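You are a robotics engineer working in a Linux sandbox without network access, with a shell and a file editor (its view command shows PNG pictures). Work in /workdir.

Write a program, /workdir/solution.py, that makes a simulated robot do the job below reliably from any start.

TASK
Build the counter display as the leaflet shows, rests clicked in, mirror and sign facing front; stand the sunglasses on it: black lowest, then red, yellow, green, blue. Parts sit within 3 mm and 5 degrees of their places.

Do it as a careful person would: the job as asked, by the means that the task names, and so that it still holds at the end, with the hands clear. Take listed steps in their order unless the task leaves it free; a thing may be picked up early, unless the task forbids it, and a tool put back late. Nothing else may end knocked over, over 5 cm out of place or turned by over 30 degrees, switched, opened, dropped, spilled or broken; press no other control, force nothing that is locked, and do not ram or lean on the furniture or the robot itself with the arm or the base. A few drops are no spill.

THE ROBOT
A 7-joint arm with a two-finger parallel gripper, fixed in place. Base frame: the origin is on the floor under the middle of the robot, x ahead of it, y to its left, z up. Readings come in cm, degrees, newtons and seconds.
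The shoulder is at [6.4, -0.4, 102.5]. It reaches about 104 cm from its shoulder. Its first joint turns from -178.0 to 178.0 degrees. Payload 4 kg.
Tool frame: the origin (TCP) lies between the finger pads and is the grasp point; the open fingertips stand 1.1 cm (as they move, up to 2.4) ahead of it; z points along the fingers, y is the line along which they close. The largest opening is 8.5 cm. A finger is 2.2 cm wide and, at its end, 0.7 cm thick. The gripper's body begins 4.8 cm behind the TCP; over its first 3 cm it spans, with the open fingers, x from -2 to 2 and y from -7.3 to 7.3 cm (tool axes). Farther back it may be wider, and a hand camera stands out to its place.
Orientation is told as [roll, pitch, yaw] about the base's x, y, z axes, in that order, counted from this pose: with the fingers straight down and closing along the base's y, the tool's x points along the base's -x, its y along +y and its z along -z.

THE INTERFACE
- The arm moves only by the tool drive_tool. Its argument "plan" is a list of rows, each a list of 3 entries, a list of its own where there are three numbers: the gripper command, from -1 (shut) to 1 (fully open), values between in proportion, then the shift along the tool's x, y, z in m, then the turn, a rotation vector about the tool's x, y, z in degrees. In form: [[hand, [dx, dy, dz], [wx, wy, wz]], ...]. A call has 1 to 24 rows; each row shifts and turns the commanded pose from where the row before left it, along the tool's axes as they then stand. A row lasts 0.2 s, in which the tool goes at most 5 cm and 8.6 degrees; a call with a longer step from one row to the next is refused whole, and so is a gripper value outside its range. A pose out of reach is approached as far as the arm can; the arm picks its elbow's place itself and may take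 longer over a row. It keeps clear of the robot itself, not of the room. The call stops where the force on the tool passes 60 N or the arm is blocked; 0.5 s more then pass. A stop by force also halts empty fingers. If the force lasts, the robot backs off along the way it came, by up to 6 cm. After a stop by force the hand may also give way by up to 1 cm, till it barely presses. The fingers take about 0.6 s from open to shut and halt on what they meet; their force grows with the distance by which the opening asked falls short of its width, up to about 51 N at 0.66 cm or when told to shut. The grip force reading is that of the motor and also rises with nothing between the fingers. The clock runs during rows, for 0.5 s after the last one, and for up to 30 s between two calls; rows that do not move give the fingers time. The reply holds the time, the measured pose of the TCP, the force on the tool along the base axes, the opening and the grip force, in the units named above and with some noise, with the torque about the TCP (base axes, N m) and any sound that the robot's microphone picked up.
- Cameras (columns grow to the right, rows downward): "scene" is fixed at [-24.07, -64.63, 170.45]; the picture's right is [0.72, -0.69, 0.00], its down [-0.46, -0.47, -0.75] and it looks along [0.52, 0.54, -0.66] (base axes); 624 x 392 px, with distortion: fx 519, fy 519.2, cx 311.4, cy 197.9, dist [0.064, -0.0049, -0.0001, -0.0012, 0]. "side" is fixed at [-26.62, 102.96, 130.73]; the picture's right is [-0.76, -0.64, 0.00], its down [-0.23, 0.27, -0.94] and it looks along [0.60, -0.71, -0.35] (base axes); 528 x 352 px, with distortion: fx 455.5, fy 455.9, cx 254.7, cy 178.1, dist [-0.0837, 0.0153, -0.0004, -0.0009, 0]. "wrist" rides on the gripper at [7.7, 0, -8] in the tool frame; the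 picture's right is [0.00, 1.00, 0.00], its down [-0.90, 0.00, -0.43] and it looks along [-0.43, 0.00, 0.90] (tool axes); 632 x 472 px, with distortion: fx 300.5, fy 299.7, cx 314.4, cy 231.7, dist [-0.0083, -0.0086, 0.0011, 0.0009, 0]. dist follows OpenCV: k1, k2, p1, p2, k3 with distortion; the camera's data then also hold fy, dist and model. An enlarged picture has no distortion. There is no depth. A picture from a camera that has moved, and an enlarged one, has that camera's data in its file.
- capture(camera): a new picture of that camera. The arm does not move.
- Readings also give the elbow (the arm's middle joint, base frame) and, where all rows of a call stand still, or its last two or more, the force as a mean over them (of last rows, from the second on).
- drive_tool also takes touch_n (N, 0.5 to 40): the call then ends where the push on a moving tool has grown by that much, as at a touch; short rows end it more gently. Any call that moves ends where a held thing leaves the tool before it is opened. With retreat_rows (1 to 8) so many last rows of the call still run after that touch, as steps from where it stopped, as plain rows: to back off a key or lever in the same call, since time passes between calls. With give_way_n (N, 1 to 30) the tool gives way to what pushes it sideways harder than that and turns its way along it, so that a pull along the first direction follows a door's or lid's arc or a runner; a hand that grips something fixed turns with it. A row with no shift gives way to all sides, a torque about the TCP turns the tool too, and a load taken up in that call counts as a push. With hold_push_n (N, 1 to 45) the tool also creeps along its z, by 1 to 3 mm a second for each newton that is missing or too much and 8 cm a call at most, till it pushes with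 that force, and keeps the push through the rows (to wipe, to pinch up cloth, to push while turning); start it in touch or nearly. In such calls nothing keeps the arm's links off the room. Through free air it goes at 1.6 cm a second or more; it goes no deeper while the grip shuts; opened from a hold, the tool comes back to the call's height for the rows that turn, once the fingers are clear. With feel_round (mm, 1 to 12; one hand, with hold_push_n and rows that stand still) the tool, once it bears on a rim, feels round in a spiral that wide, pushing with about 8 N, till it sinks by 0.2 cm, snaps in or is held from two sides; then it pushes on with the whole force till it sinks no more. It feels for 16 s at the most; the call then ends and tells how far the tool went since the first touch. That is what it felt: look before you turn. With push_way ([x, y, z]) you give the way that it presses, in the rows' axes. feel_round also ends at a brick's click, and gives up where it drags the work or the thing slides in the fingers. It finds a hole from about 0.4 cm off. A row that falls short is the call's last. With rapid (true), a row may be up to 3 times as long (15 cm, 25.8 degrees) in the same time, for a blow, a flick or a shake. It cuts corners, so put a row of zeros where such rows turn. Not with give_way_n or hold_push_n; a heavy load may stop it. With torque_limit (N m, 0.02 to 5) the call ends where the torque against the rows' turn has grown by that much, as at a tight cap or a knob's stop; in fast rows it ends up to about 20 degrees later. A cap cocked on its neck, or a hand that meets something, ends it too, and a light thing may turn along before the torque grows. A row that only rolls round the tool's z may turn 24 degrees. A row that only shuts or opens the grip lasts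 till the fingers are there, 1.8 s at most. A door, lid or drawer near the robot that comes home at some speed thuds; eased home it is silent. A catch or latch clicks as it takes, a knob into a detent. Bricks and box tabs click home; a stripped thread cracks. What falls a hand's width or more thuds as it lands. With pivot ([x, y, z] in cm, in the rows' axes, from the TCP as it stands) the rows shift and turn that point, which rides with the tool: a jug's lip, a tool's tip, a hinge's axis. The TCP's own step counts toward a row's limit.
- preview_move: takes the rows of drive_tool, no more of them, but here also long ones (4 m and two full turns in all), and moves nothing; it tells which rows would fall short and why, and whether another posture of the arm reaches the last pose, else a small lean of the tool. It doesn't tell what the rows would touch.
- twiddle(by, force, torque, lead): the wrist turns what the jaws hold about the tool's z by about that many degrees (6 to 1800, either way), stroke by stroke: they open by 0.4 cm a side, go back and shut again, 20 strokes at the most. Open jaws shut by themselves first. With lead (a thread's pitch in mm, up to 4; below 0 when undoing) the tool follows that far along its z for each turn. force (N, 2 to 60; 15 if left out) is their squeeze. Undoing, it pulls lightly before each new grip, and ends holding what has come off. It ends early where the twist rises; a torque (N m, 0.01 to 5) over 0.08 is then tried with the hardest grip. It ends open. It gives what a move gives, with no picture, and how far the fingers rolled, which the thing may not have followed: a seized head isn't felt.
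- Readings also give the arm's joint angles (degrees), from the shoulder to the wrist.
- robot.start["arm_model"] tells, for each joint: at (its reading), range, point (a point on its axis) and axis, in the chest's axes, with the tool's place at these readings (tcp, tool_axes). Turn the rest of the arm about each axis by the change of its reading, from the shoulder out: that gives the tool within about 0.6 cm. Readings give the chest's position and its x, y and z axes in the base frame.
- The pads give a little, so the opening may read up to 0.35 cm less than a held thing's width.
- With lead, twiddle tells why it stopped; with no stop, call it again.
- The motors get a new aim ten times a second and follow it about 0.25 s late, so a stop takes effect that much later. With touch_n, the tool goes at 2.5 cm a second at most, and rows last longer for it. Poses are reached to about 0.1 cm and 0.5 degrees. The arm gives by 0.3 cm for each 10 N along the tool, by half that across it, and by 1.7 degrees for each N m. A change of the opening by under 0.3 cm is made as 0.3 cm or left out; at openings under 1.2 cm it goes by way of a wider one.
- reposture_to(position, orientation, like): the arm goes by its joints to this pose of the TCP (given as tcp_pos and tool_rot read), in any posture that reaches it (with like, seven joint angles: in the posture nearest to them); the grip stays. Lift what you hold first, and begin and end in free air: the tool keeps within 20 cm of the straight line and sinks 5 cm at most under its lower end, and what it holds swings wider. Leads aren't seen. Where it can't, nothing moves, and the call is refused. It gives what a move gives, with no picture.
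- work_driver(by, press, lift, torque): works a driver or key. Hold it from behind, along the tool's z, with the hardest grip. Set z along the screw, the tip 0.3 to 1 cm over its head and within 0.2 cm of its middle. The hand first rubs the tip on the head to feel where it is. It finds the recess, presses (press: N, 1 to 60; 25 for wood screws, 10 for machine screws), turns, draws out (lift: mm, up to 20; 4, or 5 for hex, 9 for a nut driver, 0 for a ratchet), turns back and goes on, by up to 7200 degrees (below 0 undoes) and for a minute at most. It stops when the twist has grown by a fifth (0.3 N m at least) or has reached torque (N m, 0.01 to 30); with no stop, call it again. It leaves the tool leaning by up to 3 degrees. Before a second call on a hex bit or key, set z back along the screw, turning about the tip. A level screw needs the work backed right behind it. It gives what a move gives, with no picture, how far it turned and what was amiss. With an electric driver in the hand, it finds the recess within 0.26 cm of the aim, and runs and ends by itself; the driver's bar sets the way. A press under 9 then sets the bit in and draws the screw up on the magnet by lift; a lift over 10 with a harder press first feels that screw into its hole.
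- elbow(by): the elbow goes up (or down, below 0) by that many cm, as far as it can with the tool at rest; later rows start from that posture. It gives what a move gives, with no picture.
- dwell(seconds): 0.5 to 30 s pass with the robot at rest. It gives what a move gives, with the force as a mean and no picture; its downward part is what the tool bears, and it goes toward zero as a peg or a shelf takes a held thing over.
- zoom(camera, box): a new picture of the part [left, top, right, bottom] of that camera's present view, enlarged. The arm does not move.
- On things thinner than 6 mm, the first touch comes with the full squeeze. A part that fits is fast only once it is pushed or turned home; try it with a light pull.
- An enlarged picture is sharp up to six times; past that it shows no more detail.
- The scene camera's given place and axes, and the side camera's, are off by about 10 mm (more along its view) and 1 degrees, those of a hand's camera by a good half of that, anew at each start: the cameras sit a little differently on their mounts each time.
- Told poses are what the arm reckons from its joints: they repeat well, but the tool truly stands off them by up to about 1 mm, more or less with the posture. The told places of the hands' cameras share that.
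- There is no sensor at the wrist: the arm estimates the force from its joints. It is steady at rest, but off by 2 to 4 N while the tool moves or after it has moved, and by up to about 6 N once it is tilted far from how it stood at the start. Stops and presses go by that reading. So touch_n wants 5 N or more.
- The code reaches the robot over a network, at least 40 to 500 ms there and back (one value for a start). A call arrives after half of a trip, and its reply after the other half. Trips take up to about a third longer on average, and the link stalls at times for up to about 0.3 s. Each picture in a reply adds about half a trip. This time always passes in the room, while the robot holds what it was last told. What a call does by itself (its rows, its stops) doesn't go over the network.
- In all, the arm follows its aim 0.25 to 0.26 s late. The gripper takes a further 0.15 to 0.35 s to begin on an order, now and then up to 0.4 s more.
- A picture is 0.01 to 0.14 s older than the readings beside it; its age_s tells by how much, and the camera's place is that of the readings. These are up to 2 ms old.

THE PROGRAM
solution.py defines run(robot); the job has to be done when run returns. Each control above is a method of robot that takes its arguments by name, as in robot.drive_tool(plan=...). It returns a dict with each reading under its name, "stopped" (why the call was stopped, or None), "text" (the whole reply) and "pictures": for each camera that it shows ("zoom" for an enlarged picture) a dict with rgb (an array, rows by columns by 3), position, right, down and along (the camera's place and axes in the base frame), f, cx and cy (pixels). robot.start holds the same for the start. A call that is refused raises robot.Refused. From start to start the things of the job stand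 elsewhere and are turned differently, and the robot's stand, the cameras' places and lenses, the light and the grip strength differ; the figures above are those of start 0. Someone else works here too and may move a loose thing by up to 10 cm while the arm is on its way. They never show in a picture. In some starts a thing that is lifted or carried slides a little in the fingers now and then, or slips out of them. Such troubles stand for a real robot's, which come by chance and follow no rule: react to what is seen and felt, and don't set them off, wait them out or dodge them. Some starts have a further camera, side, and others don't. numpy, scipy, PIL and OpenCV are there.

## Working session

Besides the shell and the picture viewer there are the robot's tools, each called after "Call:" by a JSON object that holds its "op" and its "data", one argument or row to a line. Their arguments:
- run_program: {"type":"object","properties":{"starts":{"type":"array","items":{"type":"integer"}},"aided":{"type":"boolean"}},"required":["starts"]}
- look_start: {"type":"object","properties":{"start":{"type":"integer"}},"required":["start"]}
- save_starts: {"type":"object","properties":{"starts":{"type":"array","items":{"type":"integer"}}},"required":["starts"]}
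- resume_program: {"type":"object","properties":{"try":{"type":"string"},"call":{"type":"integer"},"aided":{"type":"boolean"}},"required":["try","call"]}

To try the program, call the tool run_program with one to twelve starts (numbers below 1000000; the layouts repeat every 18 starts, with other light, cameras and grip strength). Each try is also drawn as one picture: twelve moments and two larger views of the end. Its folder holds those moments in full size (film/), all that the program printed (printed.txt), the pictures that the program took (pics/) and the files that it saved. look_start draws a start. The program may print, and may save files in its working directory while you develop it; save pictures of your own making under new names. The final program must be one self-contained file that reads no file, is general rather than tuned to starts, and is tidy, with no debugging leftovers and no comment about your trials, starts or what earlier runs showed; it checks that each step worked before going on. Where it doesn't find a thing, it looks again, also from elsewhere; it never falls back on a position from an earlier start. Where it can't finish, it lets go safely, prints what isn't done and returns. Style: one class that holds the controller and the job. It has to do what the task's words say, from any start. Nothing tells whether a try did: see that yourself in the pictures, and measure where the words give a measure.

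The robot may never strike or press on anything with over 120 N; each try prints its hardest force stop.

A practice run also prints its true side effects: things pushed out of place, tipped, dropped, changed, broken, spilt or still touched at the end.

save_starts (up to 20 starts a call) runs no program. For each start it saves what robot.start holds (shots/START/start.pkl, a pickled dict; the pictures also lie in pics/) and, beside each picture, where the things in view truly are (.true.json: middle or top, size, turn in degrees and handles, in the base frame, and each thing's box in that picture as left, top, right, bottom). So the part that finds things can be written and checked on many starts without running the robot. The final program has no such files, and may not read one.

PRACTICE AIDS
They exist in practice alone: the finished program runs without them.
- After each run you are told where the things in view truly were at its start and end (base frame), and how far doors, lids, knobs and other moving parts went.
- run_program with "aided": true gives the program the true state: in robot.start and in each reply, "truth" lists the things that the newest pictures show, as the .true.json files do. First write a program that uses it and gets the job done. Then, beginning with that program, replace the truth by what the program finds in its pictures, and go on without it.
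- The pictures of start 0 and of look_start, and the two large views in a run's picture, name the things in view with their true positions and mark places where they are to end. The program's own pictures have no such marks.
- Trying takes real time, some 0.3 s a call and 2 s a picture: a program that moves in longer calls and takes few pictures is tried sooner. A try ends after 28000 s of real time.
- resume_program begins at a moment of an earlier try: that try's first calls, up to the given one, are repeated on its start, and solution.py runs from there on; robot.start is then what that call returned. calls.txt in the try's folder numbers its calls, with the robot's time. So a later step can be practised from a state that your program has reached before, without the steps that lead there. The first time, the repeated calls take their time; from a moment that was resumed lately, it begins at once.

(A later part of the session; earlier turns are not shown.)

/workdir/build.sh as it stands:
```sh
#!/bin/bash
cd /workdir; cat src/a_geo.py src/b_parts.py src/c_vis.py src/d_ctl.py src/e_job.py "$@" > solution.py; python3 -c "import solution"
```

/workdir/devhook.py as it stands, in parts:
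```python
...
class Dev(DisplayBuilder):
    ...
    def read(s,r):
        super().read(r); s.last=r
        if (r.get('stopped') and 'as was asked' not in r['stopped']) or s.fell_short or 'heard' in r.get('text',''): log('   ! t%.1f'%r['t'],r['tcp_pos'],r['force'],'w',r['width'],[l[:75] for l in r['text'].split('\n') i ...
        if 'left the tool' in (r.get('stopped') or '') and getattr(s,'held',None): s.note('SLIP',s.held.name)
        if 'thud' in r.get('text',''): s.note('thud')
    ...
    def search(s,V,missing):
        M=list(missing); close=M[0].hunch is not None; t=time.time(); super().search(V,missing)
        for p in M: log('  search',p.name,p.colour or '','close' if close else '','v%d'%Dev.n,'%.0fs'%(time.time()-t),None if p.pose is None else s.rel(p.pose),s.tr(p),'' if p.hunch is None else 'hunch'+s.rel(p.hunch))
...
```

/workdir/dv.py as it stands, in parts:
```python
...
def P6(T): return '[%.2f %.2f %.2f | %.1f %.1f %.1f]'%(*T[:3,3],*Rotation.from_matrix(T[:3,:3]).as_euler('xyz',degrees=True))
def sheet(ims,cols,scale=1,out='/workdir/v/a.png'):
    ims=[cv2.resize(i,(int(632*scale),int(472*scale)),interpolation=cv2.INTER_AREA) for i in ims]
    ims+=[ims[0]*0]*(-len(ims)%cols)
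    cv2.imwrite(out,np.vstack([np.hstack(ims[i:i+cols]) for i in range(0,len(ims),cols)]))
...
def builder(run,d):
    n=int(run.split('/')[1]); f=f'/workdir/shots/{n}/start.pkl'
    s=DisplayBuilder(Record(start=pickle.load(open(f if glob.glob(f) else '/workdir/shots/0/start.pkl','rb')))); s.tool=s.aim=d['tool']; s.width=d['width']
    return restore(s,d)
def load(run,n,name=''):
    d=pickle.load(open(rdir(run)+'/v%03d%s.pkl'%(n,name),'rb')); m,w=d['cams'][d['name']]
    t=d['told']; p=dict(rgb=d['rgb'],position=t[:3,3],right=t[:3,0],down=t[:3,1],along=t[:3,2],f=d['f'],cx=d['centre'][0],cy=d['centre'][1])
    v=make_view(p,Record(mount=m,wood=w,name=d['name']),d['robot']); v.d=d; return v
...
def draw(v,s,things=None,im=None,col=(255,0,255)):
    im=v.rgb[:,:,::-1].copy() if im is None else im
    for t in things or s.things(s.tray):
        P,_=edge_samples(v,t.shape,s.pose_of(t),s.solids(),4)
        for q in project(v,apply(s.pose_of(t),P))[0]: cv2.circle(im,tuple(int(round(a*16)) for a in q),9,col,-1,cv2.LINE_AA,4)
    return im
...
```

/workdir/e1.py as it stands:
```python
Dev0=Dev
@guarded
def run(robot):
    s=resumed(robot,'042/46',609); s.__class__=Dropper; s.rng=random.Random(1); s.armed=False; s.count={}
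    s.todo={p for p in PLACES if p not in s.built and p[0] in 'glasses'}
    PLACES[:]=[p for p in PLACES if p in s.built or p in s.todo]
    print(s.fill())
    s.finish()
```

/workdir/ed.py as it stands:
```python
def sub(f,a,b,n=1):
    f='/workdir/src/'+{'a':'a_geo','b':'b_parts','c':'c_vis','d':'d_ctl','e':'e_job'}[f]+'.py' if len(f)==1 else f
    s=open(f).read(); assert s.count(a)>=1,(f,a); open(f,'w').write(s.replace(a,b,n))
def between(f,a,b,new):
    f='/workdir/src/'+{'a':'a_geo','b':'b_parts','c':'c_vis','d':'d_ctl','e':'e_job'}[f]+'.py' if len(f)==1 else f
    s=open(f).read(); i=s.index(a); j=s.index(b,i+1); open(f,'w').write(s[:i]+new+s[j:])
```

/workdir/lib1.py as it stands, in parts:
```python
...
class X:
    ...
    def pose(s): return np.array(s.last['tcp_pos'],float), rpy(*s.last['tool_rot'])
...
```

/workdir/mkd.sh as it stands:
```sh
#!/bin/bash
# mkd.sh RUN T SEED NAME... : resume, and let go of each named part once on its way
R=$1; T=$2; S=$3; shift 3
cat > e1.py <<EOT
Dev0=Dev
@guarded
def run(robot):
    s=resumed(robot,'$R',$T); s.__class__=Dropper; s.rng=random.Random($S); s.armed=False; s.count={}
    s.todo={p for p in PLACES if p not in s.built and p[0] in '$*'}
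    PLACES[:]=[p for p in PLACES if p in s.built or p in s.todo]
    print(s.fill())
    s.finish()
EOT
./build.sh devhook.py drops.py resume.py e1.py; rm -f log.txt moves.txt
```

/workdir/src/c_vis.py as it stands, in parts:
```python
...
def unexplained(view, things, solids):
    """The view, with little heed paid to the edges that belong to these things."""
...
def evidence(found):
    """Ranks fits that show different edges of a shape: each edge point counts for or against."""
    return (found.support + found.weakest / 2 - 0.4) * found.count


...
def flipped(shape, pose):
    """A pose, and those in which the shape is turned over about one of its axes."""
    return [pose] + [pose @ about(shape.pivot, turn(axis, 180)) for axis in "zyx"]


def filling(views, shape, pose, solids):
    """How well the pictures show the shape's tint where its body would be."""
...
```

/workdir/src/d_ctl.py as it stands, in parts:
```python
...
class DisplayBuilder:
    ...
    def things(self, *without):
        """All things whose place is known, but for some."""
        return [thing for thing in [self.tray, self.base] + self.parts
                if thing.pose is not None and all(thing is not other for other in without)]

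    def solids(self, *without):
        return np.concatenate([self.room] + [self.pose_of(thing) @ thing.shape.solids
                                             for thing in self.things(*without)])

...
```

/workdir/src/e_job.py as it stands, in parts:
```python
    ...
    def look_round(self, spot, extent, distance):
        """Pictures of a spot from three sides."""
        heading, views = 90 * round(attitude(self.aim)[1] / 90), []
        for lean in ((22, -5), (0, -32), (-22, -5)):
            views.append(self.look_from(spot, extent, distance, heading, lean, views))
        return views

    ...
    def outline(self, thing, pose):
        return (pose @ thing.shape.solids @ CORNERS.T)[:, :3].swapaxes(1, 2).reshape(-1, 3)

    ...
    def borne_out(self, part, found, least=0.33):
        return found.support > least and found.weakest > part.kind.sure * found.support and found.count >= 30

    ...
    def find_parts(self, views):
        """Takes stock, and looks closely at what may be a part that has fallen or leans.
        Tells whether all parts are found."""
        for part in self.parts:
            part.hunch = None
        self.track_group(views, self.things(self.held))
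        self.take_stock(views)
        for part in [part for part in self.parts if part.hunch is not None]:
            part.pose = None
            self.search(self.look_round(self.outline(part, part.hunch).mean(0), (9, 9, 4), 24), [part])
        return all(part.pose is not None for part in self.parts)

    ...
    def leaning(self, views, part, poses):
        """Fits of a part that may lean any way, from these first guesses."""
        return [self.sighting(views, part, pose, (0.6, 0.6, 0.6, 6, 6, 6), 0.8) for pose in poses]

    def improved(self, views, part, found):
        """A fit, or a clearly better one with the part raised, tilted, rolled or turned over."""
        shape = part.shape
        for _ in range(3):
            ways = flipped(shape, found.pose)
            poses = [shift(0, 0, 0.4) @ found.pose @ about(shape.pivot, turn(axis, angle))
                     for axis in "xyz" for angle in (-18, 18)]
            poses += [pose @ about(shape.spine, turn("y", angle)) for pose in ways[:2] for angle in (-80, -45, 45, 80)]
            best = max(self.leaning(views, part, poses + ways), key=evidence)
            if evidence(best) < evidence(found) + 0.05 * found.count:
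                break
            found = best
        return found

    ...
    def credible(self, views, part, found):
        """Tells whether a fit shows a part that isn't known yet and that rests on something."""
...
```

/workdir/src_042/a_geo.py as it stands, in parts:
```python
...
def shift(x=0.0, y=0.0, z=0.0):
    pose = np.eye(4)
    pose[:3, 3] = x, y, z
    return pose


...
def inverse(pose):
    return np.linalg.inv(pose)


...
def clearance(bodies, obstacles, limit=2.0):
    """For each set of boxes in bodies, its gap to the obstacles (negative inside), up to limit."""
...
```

```bash
cd /workdir && cat dv.py && cat devhook.py && cat t21.py && ls runs/045_start46 | head -80 && sed -n 1,60p runs/045_start46/log.txt
```

```text
"""dev helpers"""
import pickle,sys,json,glob
exec(''.join(open('/workdir/src/'+f).read() for f in ('a_geo.py','b_parts.py','c_vis.py','d_ctl.py','e_job.py')))
np.set_printoptions(precision=2,suppress=True,linewidth=170)
MODELS={k:v.shape for k,v in KINDS.items()}
MID=[(50.1,7.5),(55,12.5),(50,2.5),(60,17.5),(50,12.5),(60,12.5),(60,22.5),(45,17.5),(60,7.5),(60,12.5),(55,12.5),(50,2.5),(50,2.5),(65,7.5),(50,12.5),(55,12.5),(60,12.5),(60,17.5)]
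def P6(T): return '[%.2f %.2f %.2f | %.1f %.1f %.1f]'%(*T[:3,3],*Rotation.from_matrix(T[:3,:3]).as_euler('xyz',degrees=True))
def sheet(ims,cols,scale=1,out='/workdir/v/a.png'):
    ims=[cv2.resize(i,(int(632*scale),int(472*scale)),interpolation=cv2.INTER_AREA) for i in ims]
    ims+=[ims[0]*0]*(-len(ims)%cols)
    cv2.imwrite(out,np.vstack([np.hstack(ims[i:i+cols]) for i in range(0,len(ims),cols)]))
def rdir(run): return glob.glob('/workdir/runs/%s'%run.replace('/','_start'))[0]
def restore(s,d):
    s.tray.pose,s.base.pose,s.room,s.opening=d['tray'],d['base'],d['room'],d['opening']
    for c in [s.wrist,*s.cameras.values()]:
        if c.name in d['cams']: c.mount,c.wood=d['cams'][c.name]
    s.built={}; s.held=None
    pool,s.parts=s.parts,[]
    for (n,c,pose,place,h),k in zip(d['parts'],d['clicked']):
        p=[q for q in pool if (q.name,q.colour)==(n,c) and all(q is not o for o in s.parts)][0]; s.parts.append(p)
        p.pose,p.place,p.clicked=pose,place,k
        if place: s.built[place]=p
        p.handled=pose is None
        if h: s.held=p; p.pose=inverse(d['tool'])@pose
    return s
def builder(run,d):
    n=int(run.split('/')[1]); f=f'/workdir/shots/{n}/start.pkl'
    s=DisplayBuilder(Record(start=pickle.load(open(f if glob.glob(f) else '/workdir/shots/0/start.pkl','rb')))); s.tool=s.aim=d['tool']; s.width=d['width']
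    return restore(s,d)
def load(run,n,name=''):
    d=pickle.load(open(rdir(run)+'/v%03d%s.pkl'%(n,name),'rb')); m,w=d['cams'][d['name']]
    t=d['told']; p=dict(rgb=d['rgb'],position=t[:3,3],right=t[:3,0],down=t[:3,1],along=t[:3,2],f=d['f'],cx=d['centre'][0],cy=d['centre'][1])
    v=make_view(p,Record(mount=m,wood=w,name=d['name']),d['robot']); v.d=d; return v
def state(run,t): return builder(run,pickle.load(open(rdir(run)+'/s_%d.pkl'%t,'rb')))
def draw(v,s,things=None,im=None,col=(255,0,255)):
    im=v.rgb[:,:,::-1].copy() if im is None else im
    for t in things or s.things(s.tray):
        P,_=edge_samples(v,t.shape,s.pose_of(t),s.solids(),4)
        for q in project(v,apply(s.pose_of(t),P))[0]: cv2.circle(im,tuple(int(round(a*16)) for a in q),9,col,-1,cv2.LINE_AA,4)
    return im
def show(items,cols=3,scale=.75,over=False):
    ims=[]
    for run,n,name in items:
        v=load(run,n,name); im=draw(v,builder(run,v.d)) if over else v.rgb[:,:,::-1].copy()
        cv2.putText(im,'%s %d%s'%(run,n,name),(5,22),0,.7,(0,255,0),2); ims.append(im)
    sheet(ims,cols,scale)
def nominal(n):
    s=DisplayBuilder(Record(start=pickle.load(open(f'/workdir/shots/{n}/start.pkl','rb'))))
    K=shift(MID[n][0]+.25,MID[n][1],74.92); s.set_kit(K,K)
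    for p,i in zip([p for p in s.parts if p.name=='glasses'],(3,0,4,1,2)): p.pose=K@p.kind.homes[i]
    for i,p in enumerate(p for p in s.parts if p.name=='shelf'): p.pose=K@shift(-15.5+6*i,28,0)
    return s
def weights(v,s,p,pose):
    im=cv2.resize(v.rgb[:,:,::-1].copy(),None,fx=1,fy=1)
    for it in gather([v],[p.shape],pose,s.solids(p),.1):
        for q,w in zip(it.pixels,edge_pull(it,pose,.02)[2]): cv2.circle(im,tuple(int(round(a*16)) for a in q),20,(0,int(255*w),int(255*(1-w))),-1,cv2.LINE_AA,4)
    return im


import pickle, time, traceback, warnings
warnings.simplefilter("ignore")
np.set_printoptions(precision=2,suppress=True,linewidth=170)
def S(f): return '%.2f/%.2f'%(f.support,f.weakest)
def P6(T): return '[%.2f %.2f %.2f | %.1f %.1f %.1f]'%(*T[:3,3],*Rotation.from_matrix(T[:3,:3]).as_euler('xyz',degrees=True))
LOG=open('log.txt','w'); CALLS=open('moves.txt','w')
def log(*a): print(*a,file=LOG,flush=True)
_fit=fit; LAST=[]
def fit(*a,**k):
    r=_fit(*a,**k); LAST.append(r); del LAST[:-40]; return r
_best=best_of; BEST=[0]
def best_of(F): BEST[0]=_best(F); return BEST[0]
class Spy:
    def __init__(s,robot): s.r=robot; s.truth=robot.start.get('truth') or []; s.n=0
    def __getattr__(s,k):
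        f=getattr(s.r,k)
        if k in('start','Refused'): return f
        def g(**a):
            s.n+=1; r=f(**a)
            if k!='zoom': print(s.n,k[:6],len(a.get('plan',[])),*[x for x in a if x!='plan'],'t%.1f'%r['t'],r['tcp_pos'],r['tool_rot'],'F',r['force'],'w',r['width'],(r.get('stopped') or '')[:50],file=CALLS,flush=True)
            if k=='zoom' and a['camera']=='wrist': s.truth=r.get('truth') or []
            return r
        return g
class Dev(DisplayBuilder):
    n=0; notes=[]
    def __init__(s,robot): super().__init__(Spy(robot))
    def rel(s,T): return P6(inverse(s.tray.pose)@T)
    def note(s,*a): Dev.notes.append(' '.join(map(str,a))+' t%.0f'%s.last['t'])
    def tr(s,p):
        if p.pose is None: return ''
        e=p.shape.edges.reshape(-1,3); c=apply(s.pose_of(p),(e.min(0)+e.max(0))/2)
        T=[t for t in s.robot.truth if p.name in t['name'] and (p.colour or '') in t['name']]
        if not T: return ''
        t=min(T,key=lambda t:np.linalg.norm(t['centre']-c))
        if p.name=='rest' and np.linalg.norm(t['centre']-c)>2: return ''
        return 'TRUE%s y%.0f t%d'%((t['centre']-c).round(2),t['yaw'],t['tilt'])
    def state(s): return dict(tray=s.tray.pose,base=s.base.pose,room=s.room,opening=s.opening,tool=s.tool,width=s.width,cams={c.name:(c.mount,c.wood) for c in [s.wrist,*s.cameras.values()]},
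        parts=[(p.name,p.colour,None if p.pose is None else s.pose_of(p),p.place,p is s.held) for p in s.parts],clicked=[p.clicked for p in s.parts])
    def look(s,*a,**k):
        v=super().look(*a,**k); w=v.camera is s.wrist; Dev.n+=w
        pickle.dump(dict(rgb=v.rgb,told=v.told,f=v.f,centre=v.centre,robot=v.robot,name=v.camera.name,truth=s.robot.truth,call=s.robot.n,**s.state()),open('v%03d%s.pkl'%(Dev.n,'' if w else v.camera.name),'wb'))
        if w: log('   v%d t%.0f c%d'%(Dev.n,s.last['t'],s.robot.n),'q',s.joints.round().astype(int),'w',s.width)
        return v
    def read(s,r):
        super().read(r); s.last=r
        if (r.get('stopped') and 'as was asked' not in r['stopped']) or s.fell_short or 'heard' in r.get('text',''): log('   ! t%.1f'%r['t'],r['tcp_pos'],r['force'],'w',r['width'],[l[:75] for l in r['text'].split('\n') if l.startswith(('stopp','out','heard','fel'))])
        if 'left the tool' in (r.get('stopped') or '') and getattr(s,'held',None): s.note('SLIP',s.held.name)
        if 'thud' in r.get('text',''): s.note('thud')
    def set_up_camera(s,c):
        r=super().set_up_camera(c); log('camera',c.name,r,'%.2f %d'%(LAST[-1].support,LAST[-1].count),P6(c.mount),c.wood); return r
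    def steadied(s,v,play,*a):
        p=v.pose; r=super().steadied(v,play,*a)
        if play[0]<.5: log('   far',v.camera.name,'%.2f %d'%(r.support,r.count),(inverse(p)@v.pose)[:3,3])
        return r
    def survey(s):
        r=super().survey(); log('tray',P6(s.tray.pose),'base',s.rel(s.base.pose),'mount',P6(s.wrist.mount),'wood',s.wrist.wood,r); return r
    def take_stock(s,views,*a):
        old=[p.pose for p in s.parts]; super().take_stock(views,*a); r=all(p.pose is not None for p in s.parts); log('STOCK',r,len(views),'v%d'%Dev.n)
        for p,o in zip(s.parts,old):
            if p.place is None and (o is None or p.pose is None or max(np.divide(difference(o,p.pose),(.6,5)))>1): log('  stock',p.name,p.colour or '',None if p.pose is None else s.rel(p.pose),s.tr(p))
        if not r: s.note('lost',*[p.name for p in s.parts if p.pose is None])
        return r
    def choose(s,place):
        t=time.time(); m=super().choose(place); pickle.dump(dict(call=s.robot.n,**s.state()),open('s_%.0f.pkl'%s.last['t'],'wb'))
        if m: log('MOVE t%.0f c%d'%(s.last['t'],s.robot.n),*place,'from',s.rel(m.part.pose),'grip',m.grip.width,m.grip.contact,'dir',m.grip.pose[:3,2],'cam',m.grip.pose[:3,0].round(),'tilts',m.pick_tilt,m.place_tilt,'cost %.1f'%m.cost,'' if m.place else 'stage '+s.rel(m.stage))
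        else: log('NO MOVE',place); s.note('nomove',*place)
        return m
    def refit(s,*a):
        s.rf=super().refit(*a); return s.rf
    def recognise(s,views,part,poses,*a,**k):
        s.rf=None; r=super().recognise(views,part,poses,*a,**k)
        if len(poses)==1 and (len(views)<3 or not r): log('   seen' if len(views)<3 else '  stock not',part.name,r,S(s.rf),s.rf.count,P6(inverse(poses[0])@s.rf.pose),s.tr(part))
        return r
    def pick(s,m):
        r=super().pick(m); log('   picked',r,'w',s.width,'F',s.force)
        if not r: s.note('nopick',m.part.name)
        return r
    def track_held(s,v):
        a=s.held.pose; del LAST[:]; r=super().track_held(v); log('   held',r,S(LAST[0]),S(LAST[1]),LAST[0].count,'HUNT '+S(BEST[0]) if len(LAST)>2 else '',P6(inverse(a)@s.held.pose),s.tr(s.held)); return r
    def track_group(s,V,members):
        a=members[0].pose; r=super().track_group(V,members); f=LAST[-1]
        log('   disp' if members[0] is s.base else '   TRAY',r,'%.2f %d'%(f.support,f.count),P6(inverse(a)@members[0].pose)); return r
    def search(s,V,missing):
        M=list(missing); close=M[0].hunch is not None; t=time.time(); super().search(V,missing)
        for p in M: log('  search',p.name,p.colour or '','close' if close else '','v%d'%Dev.n,'%.0fs'%(time.time()-t),None if p.pose is None else s.rel(p.pose),s.tr(p),'' if p.hunch is None else 'hunch'+s.rel(p.hunch))
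    def lower(s,m,*a):
        r,f=super().lower(m,*a); log('   lowered left %.2f'%s.height_left(m),'F',s.force-f,'lat',(s.tool-s.carry_pose(m,0))[:2,3])
        if not r: s.note('retry',m.part.name)
        return r,f
    def thread(s,m):
        r,f=super().thread(m); log('   threaded',r,'left %.2f'%s.height_left(m),'F',s.force-f,'lat',(s.tool-s.carry_pose(m,0))[:2,3])
        if not r: s.note('retry',m.part.name)
        return r,f
    def wipe(s,way,steps,e):
        n=s.robot.n; r=super().wipe(way,steps,e); log('   wipe','xy'[int(abs(way[1])>.5)],r,'calls',n,s.robot.n); return r
    def press(s,free,limit):
        z=s.tool[2,3]; r=super().press(free,limit); log('   press',r,'F',s.force-free,'dz %.2f'%(s.tool[2,3]-z))
        if not r: s.note('noclick')
        return r
    def seated(s,place,views,*a):
        r=super().seated(place,views,*a); f=BEST[0]
        log('   seated',r,S(f),f.count,P6(inverse(s.seat(place))@f.pose),s.tr(s.built[place]))
        if not r: s.note('unseated',*place,r)
        return r
DisplayBuilder=Dev; _run=run
def run(robot):
    t=time.time()
    if 'arm_model' in robot.start: pickle.dump(robot.start,open('start.pkl','wb'))
    try: _run(robot)
    except Exception: log(traceback.format_exc()); print(traceback.format_exc()[-300:])
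    print('notes'," | ".join(Dev.notes[:40]),'real %.0f'%(time.time()-t))
exec(open('/workdir/t17.py').read().split("if 't17'")[0])
import re,multiprocessing as mp
def cases(runs):
    out=[]
    for run in runs:
        armed=None
        for l in open(rdir(run)+'/log.txt'):
            m=re.match(r'DROP c\d+ (\w+)',l)
            if m: armed=m.group(1)
            m=re.match(r'STOCK \w+ (\d+) v(\d+)',l)
            if m and armed: out.append((run,int(m.group(2)),int(m.group(1)),armed)); armed=None
    return out
def one(c):
    run,n,k,name=c; V=[load(run,i) for i in range(n-k+1,n+1)]; s=builder(run,V[-1].d)
    for v in V: v.camera=s.wrist; v.pose=v.told@s.wrist.mount
    for p in s.parts:
        if p.place is None and p.pose is not None and p.name!=name and p.name in('sign','mirror') and difference(p.pose,s.tray.pose@p.kind.homes[0])[0]>1: p.pose=None
    s.parts=[p for p in s.parts if p.pose is not None or p.name==name]
    lost=[p for p in s.parts if p.pose is None]; t=time.time(); s.take_stock(V); o=''
    for p in lost:
        if p.pose is None: o+=' none'; continue
        q=inverse(s.tray.pose)@p.pose; f=s.sighting(V,p,p.pose,(.1,.1,.1,1,1,1),.2)
        o+=' %s t%.0f %.2f/%.2f %s'%(q[:3,3].round(1),np.degrees(np.arccos(q[2,2])),f.support,f.weakest,truth(s,p,sum([v.d['truth'] for v in V],[])))
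        cv2.imwrite('v/c_%s_%d.png'%(run.replace('/','_'),n),np.hstack([draw(v,s,[p]) for v in V[:3]]))
    return '%s %d %s %.0fs%s'%(run,n,name,time.time()-t,o)
if __name__=='__main__':
    C=cases(open('/workdir/dropruns.txt').read().split())+[('032/18',35,3,'shelf'),('029/3',86,3,'glasses'),('037/6',32,3,'side')]
    if sys.argv[1:]: C=[c for c in C if c[3] in sys.argv[1:] or '%s:%d'%c[:2] in sys.argv[1:]]
    with mp.Pool(2) as P:
        for r in P.imap(one,sorted(C,key=lambda c:c[3])): print(r,flush=True)
calls.txt
film
film.png
log.txt
moves.txt
pics
printed.txt
s_1015.pkl
s_1102.pkl
s_1163.pkl
s_1180.pkl
s_1230.pkl
s_1278.pkl
s_1305.pkl
s_1330.pkl
s_1365.pkl
s_1386.pkl
s_1461.pkl
s_1511.pkl
s_1604.pkl
s_610.pkl
s_626.pkl
s_806.pkl
s_904.pkl
s_954.pkl
s_966.pkl
s_997.pkl
solution.py
start.pkl
v001.pkl
v002.pkl
v003.pkl
v004.pkl
v005.pkl
v006.pkl
v007.pkl
v008.pkl
v009.pkl
v010.pkl
v011.pkl
v012.pkl
v013.pkl
v014.pkl
v015.pkl
v016.pkl
v017.pkl
v018.pkl
v019.pkl
v020.pkl
v021.pkl
v022.pkl
v023.pkl
v024.pkl
v025.pkl
v026.pkl
v027.pkl
v028.pkl
v029.pkl
v030.pkl
v031.pkl
v032.pkl
v033.pkl
v034.pkl
v034scene.pkl
v034side.pkl
v035.pkl
v035scene.pkl
v035side.pkl
v036.pkl
v036scene.pkl
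v036side.pkl
v037.pkl
v038.pkl
v039.pkl
v040.pkl
v041.pkl
v042.pkl
v043.pkl
v044.pkl
v045.pkl
MOVE t610 c392 glasses 0 from [2.72 -25.17 -0.05 | -0.0 4.0 -0.3] grip 1.3 [ 0.25 -3.6   3.75] dir [ 0.  0. -1.] cam [-0. -1.  0.] tilts 2 3 cost 0.0 
   v1 t614 c394 q [ -8  44  16  78 -12  61 -64] w 2.89
   seen glasses True 0.60/0.27 457 [0.14 0.00 -0.00 | -0.0 -0.1 0.0] 
   picked True w 1.27 F [ 1.4 -0.7 -1.6]
DROP c401 glasses 0 row 2 of 13 [-6.44 -18.79 8.31 | -0.1 0.6 -0.5] w 0.0
   v2 t632 c405 q [-21  22  14  92 -27  77 -47] w 2.99
   v3 t634 c407 q [  28    6   18  114   13   51 -106] w 2.99
   v4 t636 c409 q [  38   30   17   90   18   73 -120] w 2.99
   TRAY True 0.63 7120 [0.03 -0.01 -0.02 | 0.0 0.0 0.1]
  stock not glasses False 0.31/0.30 652 [-0.24 -0.03 -0.02 | 0.0 1.0 -0.3] 
  search glasses black  v4 39s [-6.36 -24.44 -0.12 | -2.1 -9.0 8.1]  hunch[-6.36 -24.44 -0.12 | -2.1 -9.0 8.1]
  search glasses green  v4 24s [-9.36 -25.09 0.12 | 1.1 -6.6 -2.3]  hunch[-9.36 -25.09 0.12 | 1.1 -6.6 -2.3]
STOCK True 3 v4
  stock glasses black [-6.36 -24.44 -0.12 | -2.1 -9.0 8.1] 
  stock glasses green [-9.36 -25.09 0.12 | 1.1 -6.6 -2.3] 
   v5 t669 c411 q [-35  28  -2  96 -23  66 -47] w 2.99
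   v6 t672 c413 q [-37   7 -11 136 -45  20 -24] w 2.99
   v7 t675 c415 q [  32   25   24  111   18   46 -112] w 2.99
  search glasses black close v7 70s None  hunch[19.11 -10.53 0.64 | -30.0 -32.6 -139.7]
   v8 t708 c417 q [-38  25  -2 100 -22  65 -45] w 2.99
   v9 t710 c419 q [-52   7 -14 136 -48  31 -14] w 2.99
   v10 t714 c421 q [  21   21    8  116   28   47 -122] w 2.99
  search glasses green close v10 27s [-9.20 -25.17 0.16 | 0.3 -8.9 -2.4]  hunch[-9.20 -25.17 0.16 | 0.3 -8.9 -2.4]
   v11 t743 c423 q [ -4  31   6  69   5  84 -82] w 2.99
   v12 t747 c425 q [  39   26    0   72   18   84 -130] w 2.99
   v13 t752 c427 q [-90  11 -50 112 -13  47  48] w 2.99
   v14 t757 c429 q [ 37  31 -44  90  50  68 -95] w 2.99
   v15 t764 c432 q [ 22  47 -21  42   5  94  54] w 2.99
   v16 t767 c434 q [-27  13 -22  93 -12  67  98] w 2.99
   TRAY True 0.71 17671 [-0.00 0.01 -0.00 | 0.0 0.0 -0.1]
  stock not glasses False 0.03/0.02 1017 [0.09 -0.01 0.01 | 0.0 0.2 -0.2] 
  search glasses black  v16 68s [-5.83 -24.76 0.14 | 4.5 -15.8 8.3]  hunch[-5.83 -24.76 0.14 | 4.5 -15.8 8.3]
STOCK True 9 v16
  stock glasses black [-5.83 -24.76 0.14 | 4.5 -15.8 8.3] 
   v17 t800 c436 q [-51  38 -15  86 -12  67 133] w 2.99
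   v18 t803 c438 q [-86  18 -49 135 -40  11 169] w 2.99
   v19 t806 c440 q [ 10  20  13 109  23  48  78] w 2.99
  search glasses black close v19 76s None  hunch[-8.91 -24.68 0.54 | 22.0 -47.6 162.3]
NO MOVE ('glasses', 0)
   v20 t843 c443 q [ 18  36  49  70 -17  86 -64] w 2.99
   v21 t846 c445 q [  70   32   55   74   -8   81 -109] w 2.99
   v22 t852 c447 q [-22   6  27 114 -29  52  64] w 2.99
   v23 t856 c449 q [ 72  24   9  91  23  56 -75] w 2.99
   v24 t861 c451 q [ 22  47 -20  43   4  93  54] w 2.99
   v25 t864 c453 q [-26  13 -21  92 -12  68  99] w 2.99
   TRAY True 0.72 10630 [-0.01 -0.01 -0.01 | 0.0 0.0 -0.0]
  stock not glasses False 0.03/0.03 419 [0.05 -0.03 0.00 | 0.0 0.2 -0.1] 
  search glasses black  v25 40s [-5.67 -23.74 -0.06 | 4.5 -19.3 7.3]  hunch[-5.67 -23.74 -0.06 | 4.5 -19.3 7.3]
STOCK True 6 v25
  stock glasses black [-5.67 -23.74 -0.06 | 4.5 -19.3 7.3] 
   v26 t897 c455 q [-49  37 -12  88 -14  66 134] w 2.99
   v27 t900 c457 q [-84  17 -49 137 -46   9 172] w 2.99
   v28 t904 c459 q [ 17  20  19 110  21  47  78] w 2.99
  search glasses black close v28 77s None  hunch[-8.76 -24.74 0.85 | 22.7 -43.1 163.7]
NO MOVE ('glasses', 0)
GAVE UP glasses 0
MOVE t904 c459 glasses 1 from [-15.25 -25.14 0.10 | 0.0 4.6 -0.3] grip 1.3 [ 0.25 -3.6   3.75] dir [ 0.  0. -1.] cam [-0. -1.  0.] tilts 2 3 cost 0.0 
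   v29 t943 c463 q [ -8  28  23 113 -13  45 -52] w 2.99
   seen glasses True 0.67/0.37 477 [0.09 -0.07 0.01 | 0.1 -0.5 -0.0] 
   picked True w 1.27 F [ 1.3 -1.8 -0.8]
```

```bash
cd /workdir && export OMP_NUM_THREADS=1 && cat > t31.py <<'EOF'
exec(open('/workdir/dv.py').read())
run='045/46'
V=[load(run,i) for i in (17,18,19)]; s=builder(run,V[-1].d)
for v in V: v.camera=s.wrist; v.pose=v.told@s.wrist.mount
p=[q for q in s.parts if q.colour=='black'][0]
h=s.tray.pose@shift(-5.83,-24.76,0.14); h[:3,:3]=s.tray.pose[:3,:3]@Rotation.from_euler('xyz',[4.5,-15.8,8.3],degrees=True).as_matrix()
U=[unexplained(v,s.things(s.held),s.solids()) for v in V]
F=s.leaning(U,p,flipped(p.shape,h))
for f in F:
    fl=filling(U,p.shape,f.pose,s.solids(s.tray)[len(s.room):])
    others=[o.pose@o.shape.solids for o in s.things(s.tray,s.base,s.held) if o.place is None or o.name==p.name]
    body=(f.pose@p.shape.solids)[None]
    print(P6(inverse(s.tray.pose)@f.pose),'%.2f %.2f %d fill %.2f'%(f.support,f.weakest,f.count,fl),clearance(body,np.concatenate(others+[s.room])),clearance(body,s.solids()),s.credible(U,p,f))
p.pose=F[0].pose
sheet([v.rgb[:,:,::-1] for v in V]+[draw(v,s,[p]) for v in V],3,1)
EOF
python3 t31.py
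```

```text
[-5.94 -24.63 0.21 | -0.2 -15.0 8.3] 0.55 0.21 962 fill 0.50 [0.52] [0.05] False
[-6.10 -24.84 0.04 | -3.2 6.5 -170.9] 0.40 0.12 946 fill 0.67 [0.16] [0.03] False
[-7.27 -24.84 5.73 | -179.8 14.3 -171.0] 0.37 0.17 734 fill 0.65 [0.61] [0.27] False
[-7.24 -25.11 5.81 | -179.3 -8.6 8.7] 0.49 0.20 797 fill 0.64 [0.53] [-0.01] False
```

View /workdir/v/a.png

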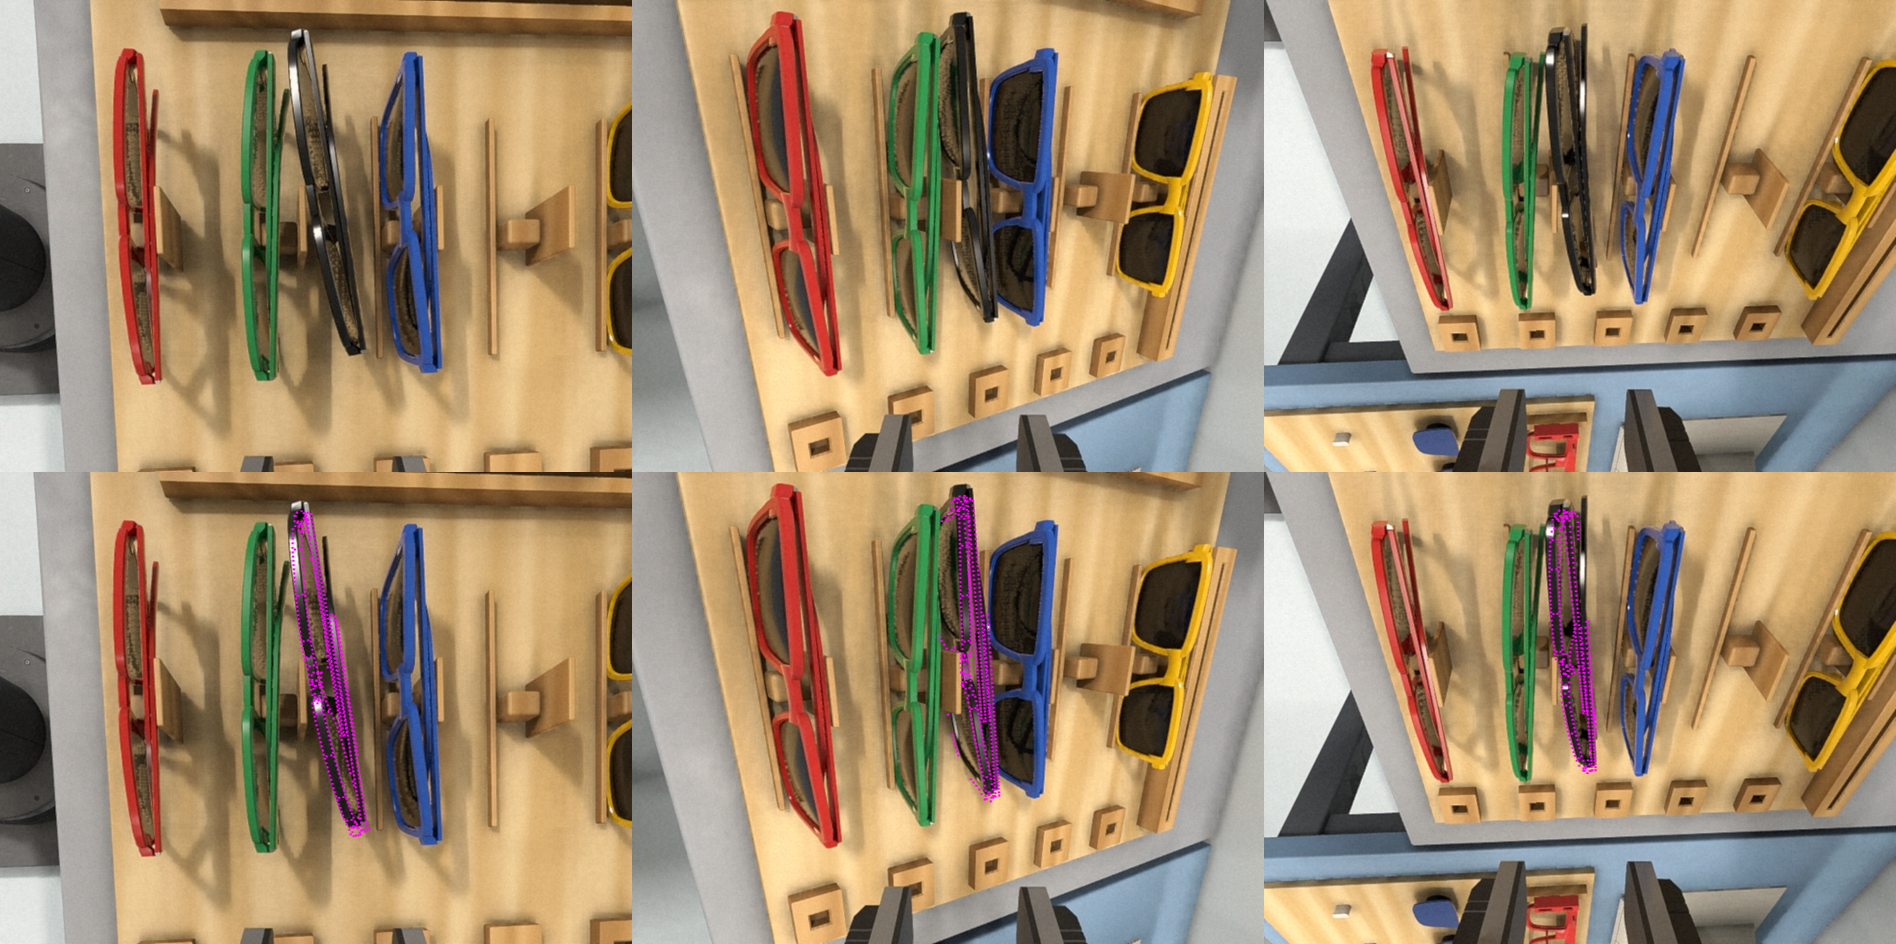

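```bash
cd /workdir && export OMP_NUM_THREADS=1 && cat >> t31.py <<'EOF'
p.pose=None
def rep(f):
    fl=filling(U,p.shape,f.pose,s.solids(s.tray)[len(s.room):])
    print(P6(inverse(s.tray.pose)@f.pose),'%.2f %.2f %d fill %.2f ev %.0f'%(f.support,f.weakest,f.count,fl,evidence(f)),s.credible(U,p,f))
print()
G=s.leaning(U,p,[F[0].pose@shift(0,d,0) for d in (-1.5,-1,-.5,.5,1,1.5)])
for f in G: rep(f)
g=s.improved(U,p,max(G,key=evidence)); rep(g)
p.pose=g.pose
sheet([draw(v,s,[p]) for v in V],3,1)
EOF
python3 t31.py; grep -n "glasses\|smoked\|black" src/b_parts.py
```

```text
[-5.94 -24.63 0.21 | -0.2 -15.0 8.3] 0.55 0.21 962 fill 0.50 [0.52] [0.05] False
[-6.10 -24.84 0.04 | -3.2 6.5 -170.9] 0.40 0.12 946 fill 0.67 [0.16] [0.03] False
[-7.27 -24.84 5.73 | -179.8 14.3 -171.0] 0.37 0.17 734 fill 0.65 [0.61] [0.27] False
[-7.24 -25.11 5.81 | -179.3 -8.6 8.7] 0.49 0.20 797 fill 0.64 [0.53] [-0.01] False

[-6.09 -25.86 0.07 | -3.7 -10.5 8.6] 0.49 0.13 947 fill 0.53 ev 148 False
[-5.93 -25.22 0.16 | -0.5 -13.9 8.6] 0.51 0.15 952 fill 0.55 ev 171 False
[-5.93 -24.69 0.21 | -0.6 -15.0 8.3] 0.55 0.21 959 fill 0.51 ev 244 False
[-6.02 -24.25 0.24 | -0.3 -14.7 8.1] 0.57 0.31 981 fill 0.48 ev 316 False
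[-6.18 -23.70 0.24 | -0.8 -13.5 8.1] 0.53 0.18 1005 fill 0.49 ev 222 False
[-6.24 -23.05 0.24 | -0.6 -13.8 8.0] 0.53 0.16 975 fill 0.47 ev 199 False
[-6.02 -24.25 0.24 | -0.3 -14.7 8.1] 0.57 0.31 981 fill 0.48 ev 316 False
7:GLASSES_ORDER = ("black", "red", "yellow", "green", "blue")
14:         "black": [(-4, -0.15, -0.14, 0.12, -0.55, -0.15), (-4, -1.15, -0.14, 0.12, -0.55, 0.05)],
15:         "smoked": [(-4, -0.15, -0.14, 0.12, -0.55, -0.15), (-4, -0.75, -0.14, 0.08, -0.55, 0.12)],
61:    return model("black", [(-14.5, 14.5, -9.5, 9.5, -BASE_HEIGHT, 0)], rim + slots)
88:    return model("black", pieces, [box_edges(*piece + rounding) for piece in pieces], pivot=(0.85, 0, 2.1))
99:    return model("black", [(-0.15, 0.15, -9.5, 9.5, 0, 11)], [plate_edges(outline, 0, 0.15)])
102:def glasses_model():
115:    return model("black", pieces, [frame] + temples, "smoked", spine=(0.2, 0, 4.1))
268:def glasses_grips(shape):
321:    "glasses": kind(glasses_model(), glasses_grips, entry=1.9, caught=0.4, lift=2.6, play=6,
330:          + [("sign", 0), ("mirror", 0)] + [("glasses", step) for step in range(5)])
```

View /workdir/v/a.png

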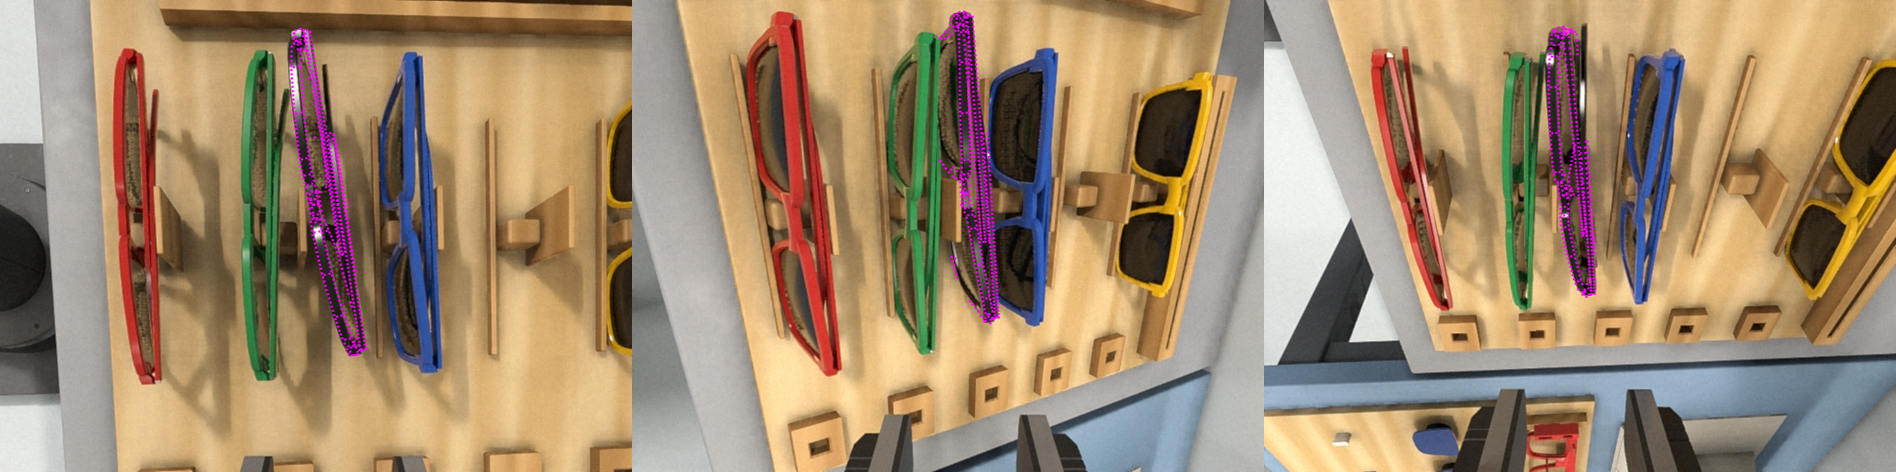

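```bash
cd /workdir && export OMP_NUM_THREADS=1 && python3 - <<'EOF'
exec(open('ed.py').read())
sub('e','''            part.pose = None
            self.search(self.look_round(self.outline(part, part.hunch).mean(0), (9, 9, 4), 24), [part])
''','''            glimpse, part.pose = part.pose, None
            closer = self.look_round(self.outline(part, part.hunch).mean(0), (9, 9, 4), 24)
            self.search(closer, [part])
            if part.pose is None and glimpse is not None:
                found = self.improved(closer, part, *self.leaning(closer, part, [glimpse]))
                part.pose = found.pose if self.borne_out(part, found, 0.5) else None
''')
sub('e','''"""A fit, or a clearly better one with the part raised, tilted, rolled or turned over."""''','''"""A fit, or a clearly better one with the part slid along, raised, tilted, rolled or turned over."""''')
sub('e','''            best = max(self.leaning(views, part, poses + ways), key=evidence)
''','''            poses += [found.pose @ shift(0, slide) for slide in (-0.6, 0.6)]
            best = max(self.leaning(views, part, poses + ways), key=evidence)
''')
EOF
./mkd.sh 042/46 609 1 glasses; cat drops.py
```

```text
import random
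WANT=dict(side=1,shelf=2,rest=2,sign=1,mirror=1,glasses=2)
class Dropper(Dev):
    def __init__(s,robot):
        super().__init__(robot); s.rng=random.Random(int(robot.start['pictures']['scene']['f']*1000)); s.armed=False
        s.todo={p for k,n in WANT.items() for p in s.rng.sample([p for p in PLACES if p[0]==k],n)}; s.count={}
    def insert(s,move):
        s.armed=move.place in s.todo; s.todo.discard(move.place); s.what=move.place
        return super().insert(move)
    def run_rows(s,poses,**guards):
        if not(s.armed and s.held and not guards): return super().run_rows(poses,**guards)
        s.armed=False; poses=list(poses); k=s.rng.randrange(max(min(len(poses),16)-2,1)); batch=poses[:k+3]
        steps=[inverse(a)@b for a,b in zip([s.aim]+batch,batch)]; wide=(s.width+.5)/4.25-1
        plan=[[wide if i>=k else -1.,(q[:3,3]/100).tolist(),np.degrees(rotation_vector(q)).tolist()] for i,q in enumerate(steps)]
        s.read(s.robot.drive_tool(plan=plan)); s.read(s.robot.drive_tool(plan=[[-1.,[0,0,0],[0,0,0]]]*4))
        log('DROP c%d'%s.robot.n,*s.what,'row',k,'of',len(poses),s.rel(s.pose_of(s.held)),'w',s.width); s.stopped='dropped'; s.note('DROP',*s.what)
        pickle.dump(dict(call=s.robot.n,**s.state()),open('s_%.0f.pkl'%s.last['t'],'wb'))
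        return False
    def choose(s,place):
        m=super().choose(place)
        if m is None: s.count[place]=s.count.get(place,0)+1
        if s.count.get(place,0)>1: raise StopIteration(place)
        return m
    def fill(s):
        while True:
            try:
                if super().fill(): return True
                place=next(p for p in s.open_places() if p not in s.built)
            except StopIteration as e: place=e.value
            s.note('GAVE UP',*place); log('GAVE UP',*place)
            if place[0] in('side',): return False
            gone=[place]+([('rest',place[1]),('glasses',place[1])] if place[0]=='shelf' else [])
            PLACES[:]=[p for p in PLACES if p not in gone]
            keep=[p for p in s.parts if not(p.pose is None and p.name==place[0])]; s.parts=keep
    def note(s,*a):
        if a[0] not in('thud','noclick','lost','nomove'): Dev.notes.append(' '.join(map(str,a)).replace('glasses','gl').replace('unseated','uns'))
DisplayBuilder=Dropper
```

Call:
{"op": "resume_program", "data": {
  "try": "042_start46",
  "call": 392
}}

```text
start 46: the program ran to its end; ended at 1337 s after 361 calls; force stops 0; side effects: none; picture: runs/046_start46/film.png
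truly, at the start (base frame, cm): stepped side middle [55.1, 26.2, 84.3], turned -90.0 degrees; stepped side middle [55.1, -1.2, 84.3], turned -90.0 degrees; display shelf middle [38.7, 34.7, 75.6], turned 86.0 degrees; black display sunglasses middle [58.1, -12.7, 77.3], turned -90.0 degrees; display shelf middle [45.8, 40.5, 75.6], turned -90.0 degrees; red display sunglasses middle [40.1, -12.7, 77.3], turned -90.0 degrees; display shelf middle [51.8, 40.5, 75.6], turned -90.0 degrees; yellow display sunglasses middle [64.1, -12.7, 77.3], turned -90.0 degrees; display shelf middle [57.8, 40.5, 75.6], turned -90.0 degrees; green display sunglasses middle [46.1, -12.7, 77.3], turned -90.0 degrees; display shelf middle [63.8, 40.5, 75.6], turned -90.0 degrees; blue display sunglasses middle [52.1, -12.7, 77.3], turned -90.0 degrees; display mirror middle [69.8, -16.0, 80.5], turned -90.0 degrees; name sign middle [69.8, 40.5, 76.7], turned -90.0 degrees; nose rest middle [40.3, -25.5, 77.6], turned -90.0 degrees; nose rest middle [46.3, -25.5, 77.6], turned -90.0 degrees
truly, at the end (base frame, cm): stepped side middle [56.3, 20.8, 84.7], turned -90.0 degrees; stepped side middle [56.3, 4.4, 84.7], turned -90.0 degrees; display shelf middle [60.1, 12.6, 87.2], turned -90.0 degrees; black display sunglasses middle [45.2, 12.6, 81.4], turned -89.0 degrees; display shelf middle [45.7, 12.6, 78.8], turned -90.0 degrees; red display sunglasses middle [50.1, 12.6, 84.2], turned -90.0 degrees; display shelf middle [50.5, 12.7, 81.6], turned -90.0 degrees; yellow display sunglasses middle [54.8, 12.7, 87.0], turned -90.0 degrees; display shelf middle [55.2, 12.6, 84.4], turned -90.0 degrees; green display sunglasses middle [59.6, 12.7, 89.8], turned -89.0 degrees; display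 shelf middle [64.9, 12.6, 90.0], turned -90.0 degrees; blue display sunglasses middle [64.4, 12.6, 92.6], turned -89.0 degrees; display mirror middle [68.2, 12.6, 95.8], turned -90.0 degrees; name sign middle [42.2, 12.6, 77.1], turned -90.0 degrees; nose rest middle [45.6, 12.6, 80.8], turned -90.0 degrees; nose rest middle [50.4, 12.7, 83.6], turned -90.0 degrees
True
notes DROP gl 0 | DROP gl 1 | DROP gl 2 | uns sign 0 False | uns gl 0 False | DROP gl 3 | DROP gl 4 | uns sign 0 False real 949
```

```bash
cd /workdir && rm -rf src_047 && cp -r src src_047 && awk 'length>120' src/*.py; ./build.sh devhook.py; rm -f log.txt moves.txt; wc -l solution.py; ls runs | tail -3; df -h /workdir | tail -1
```

```text
2218 solution.py
044_start37
045_start46
046_start46
/dev/vda        252G   17G   65G  21% /
```

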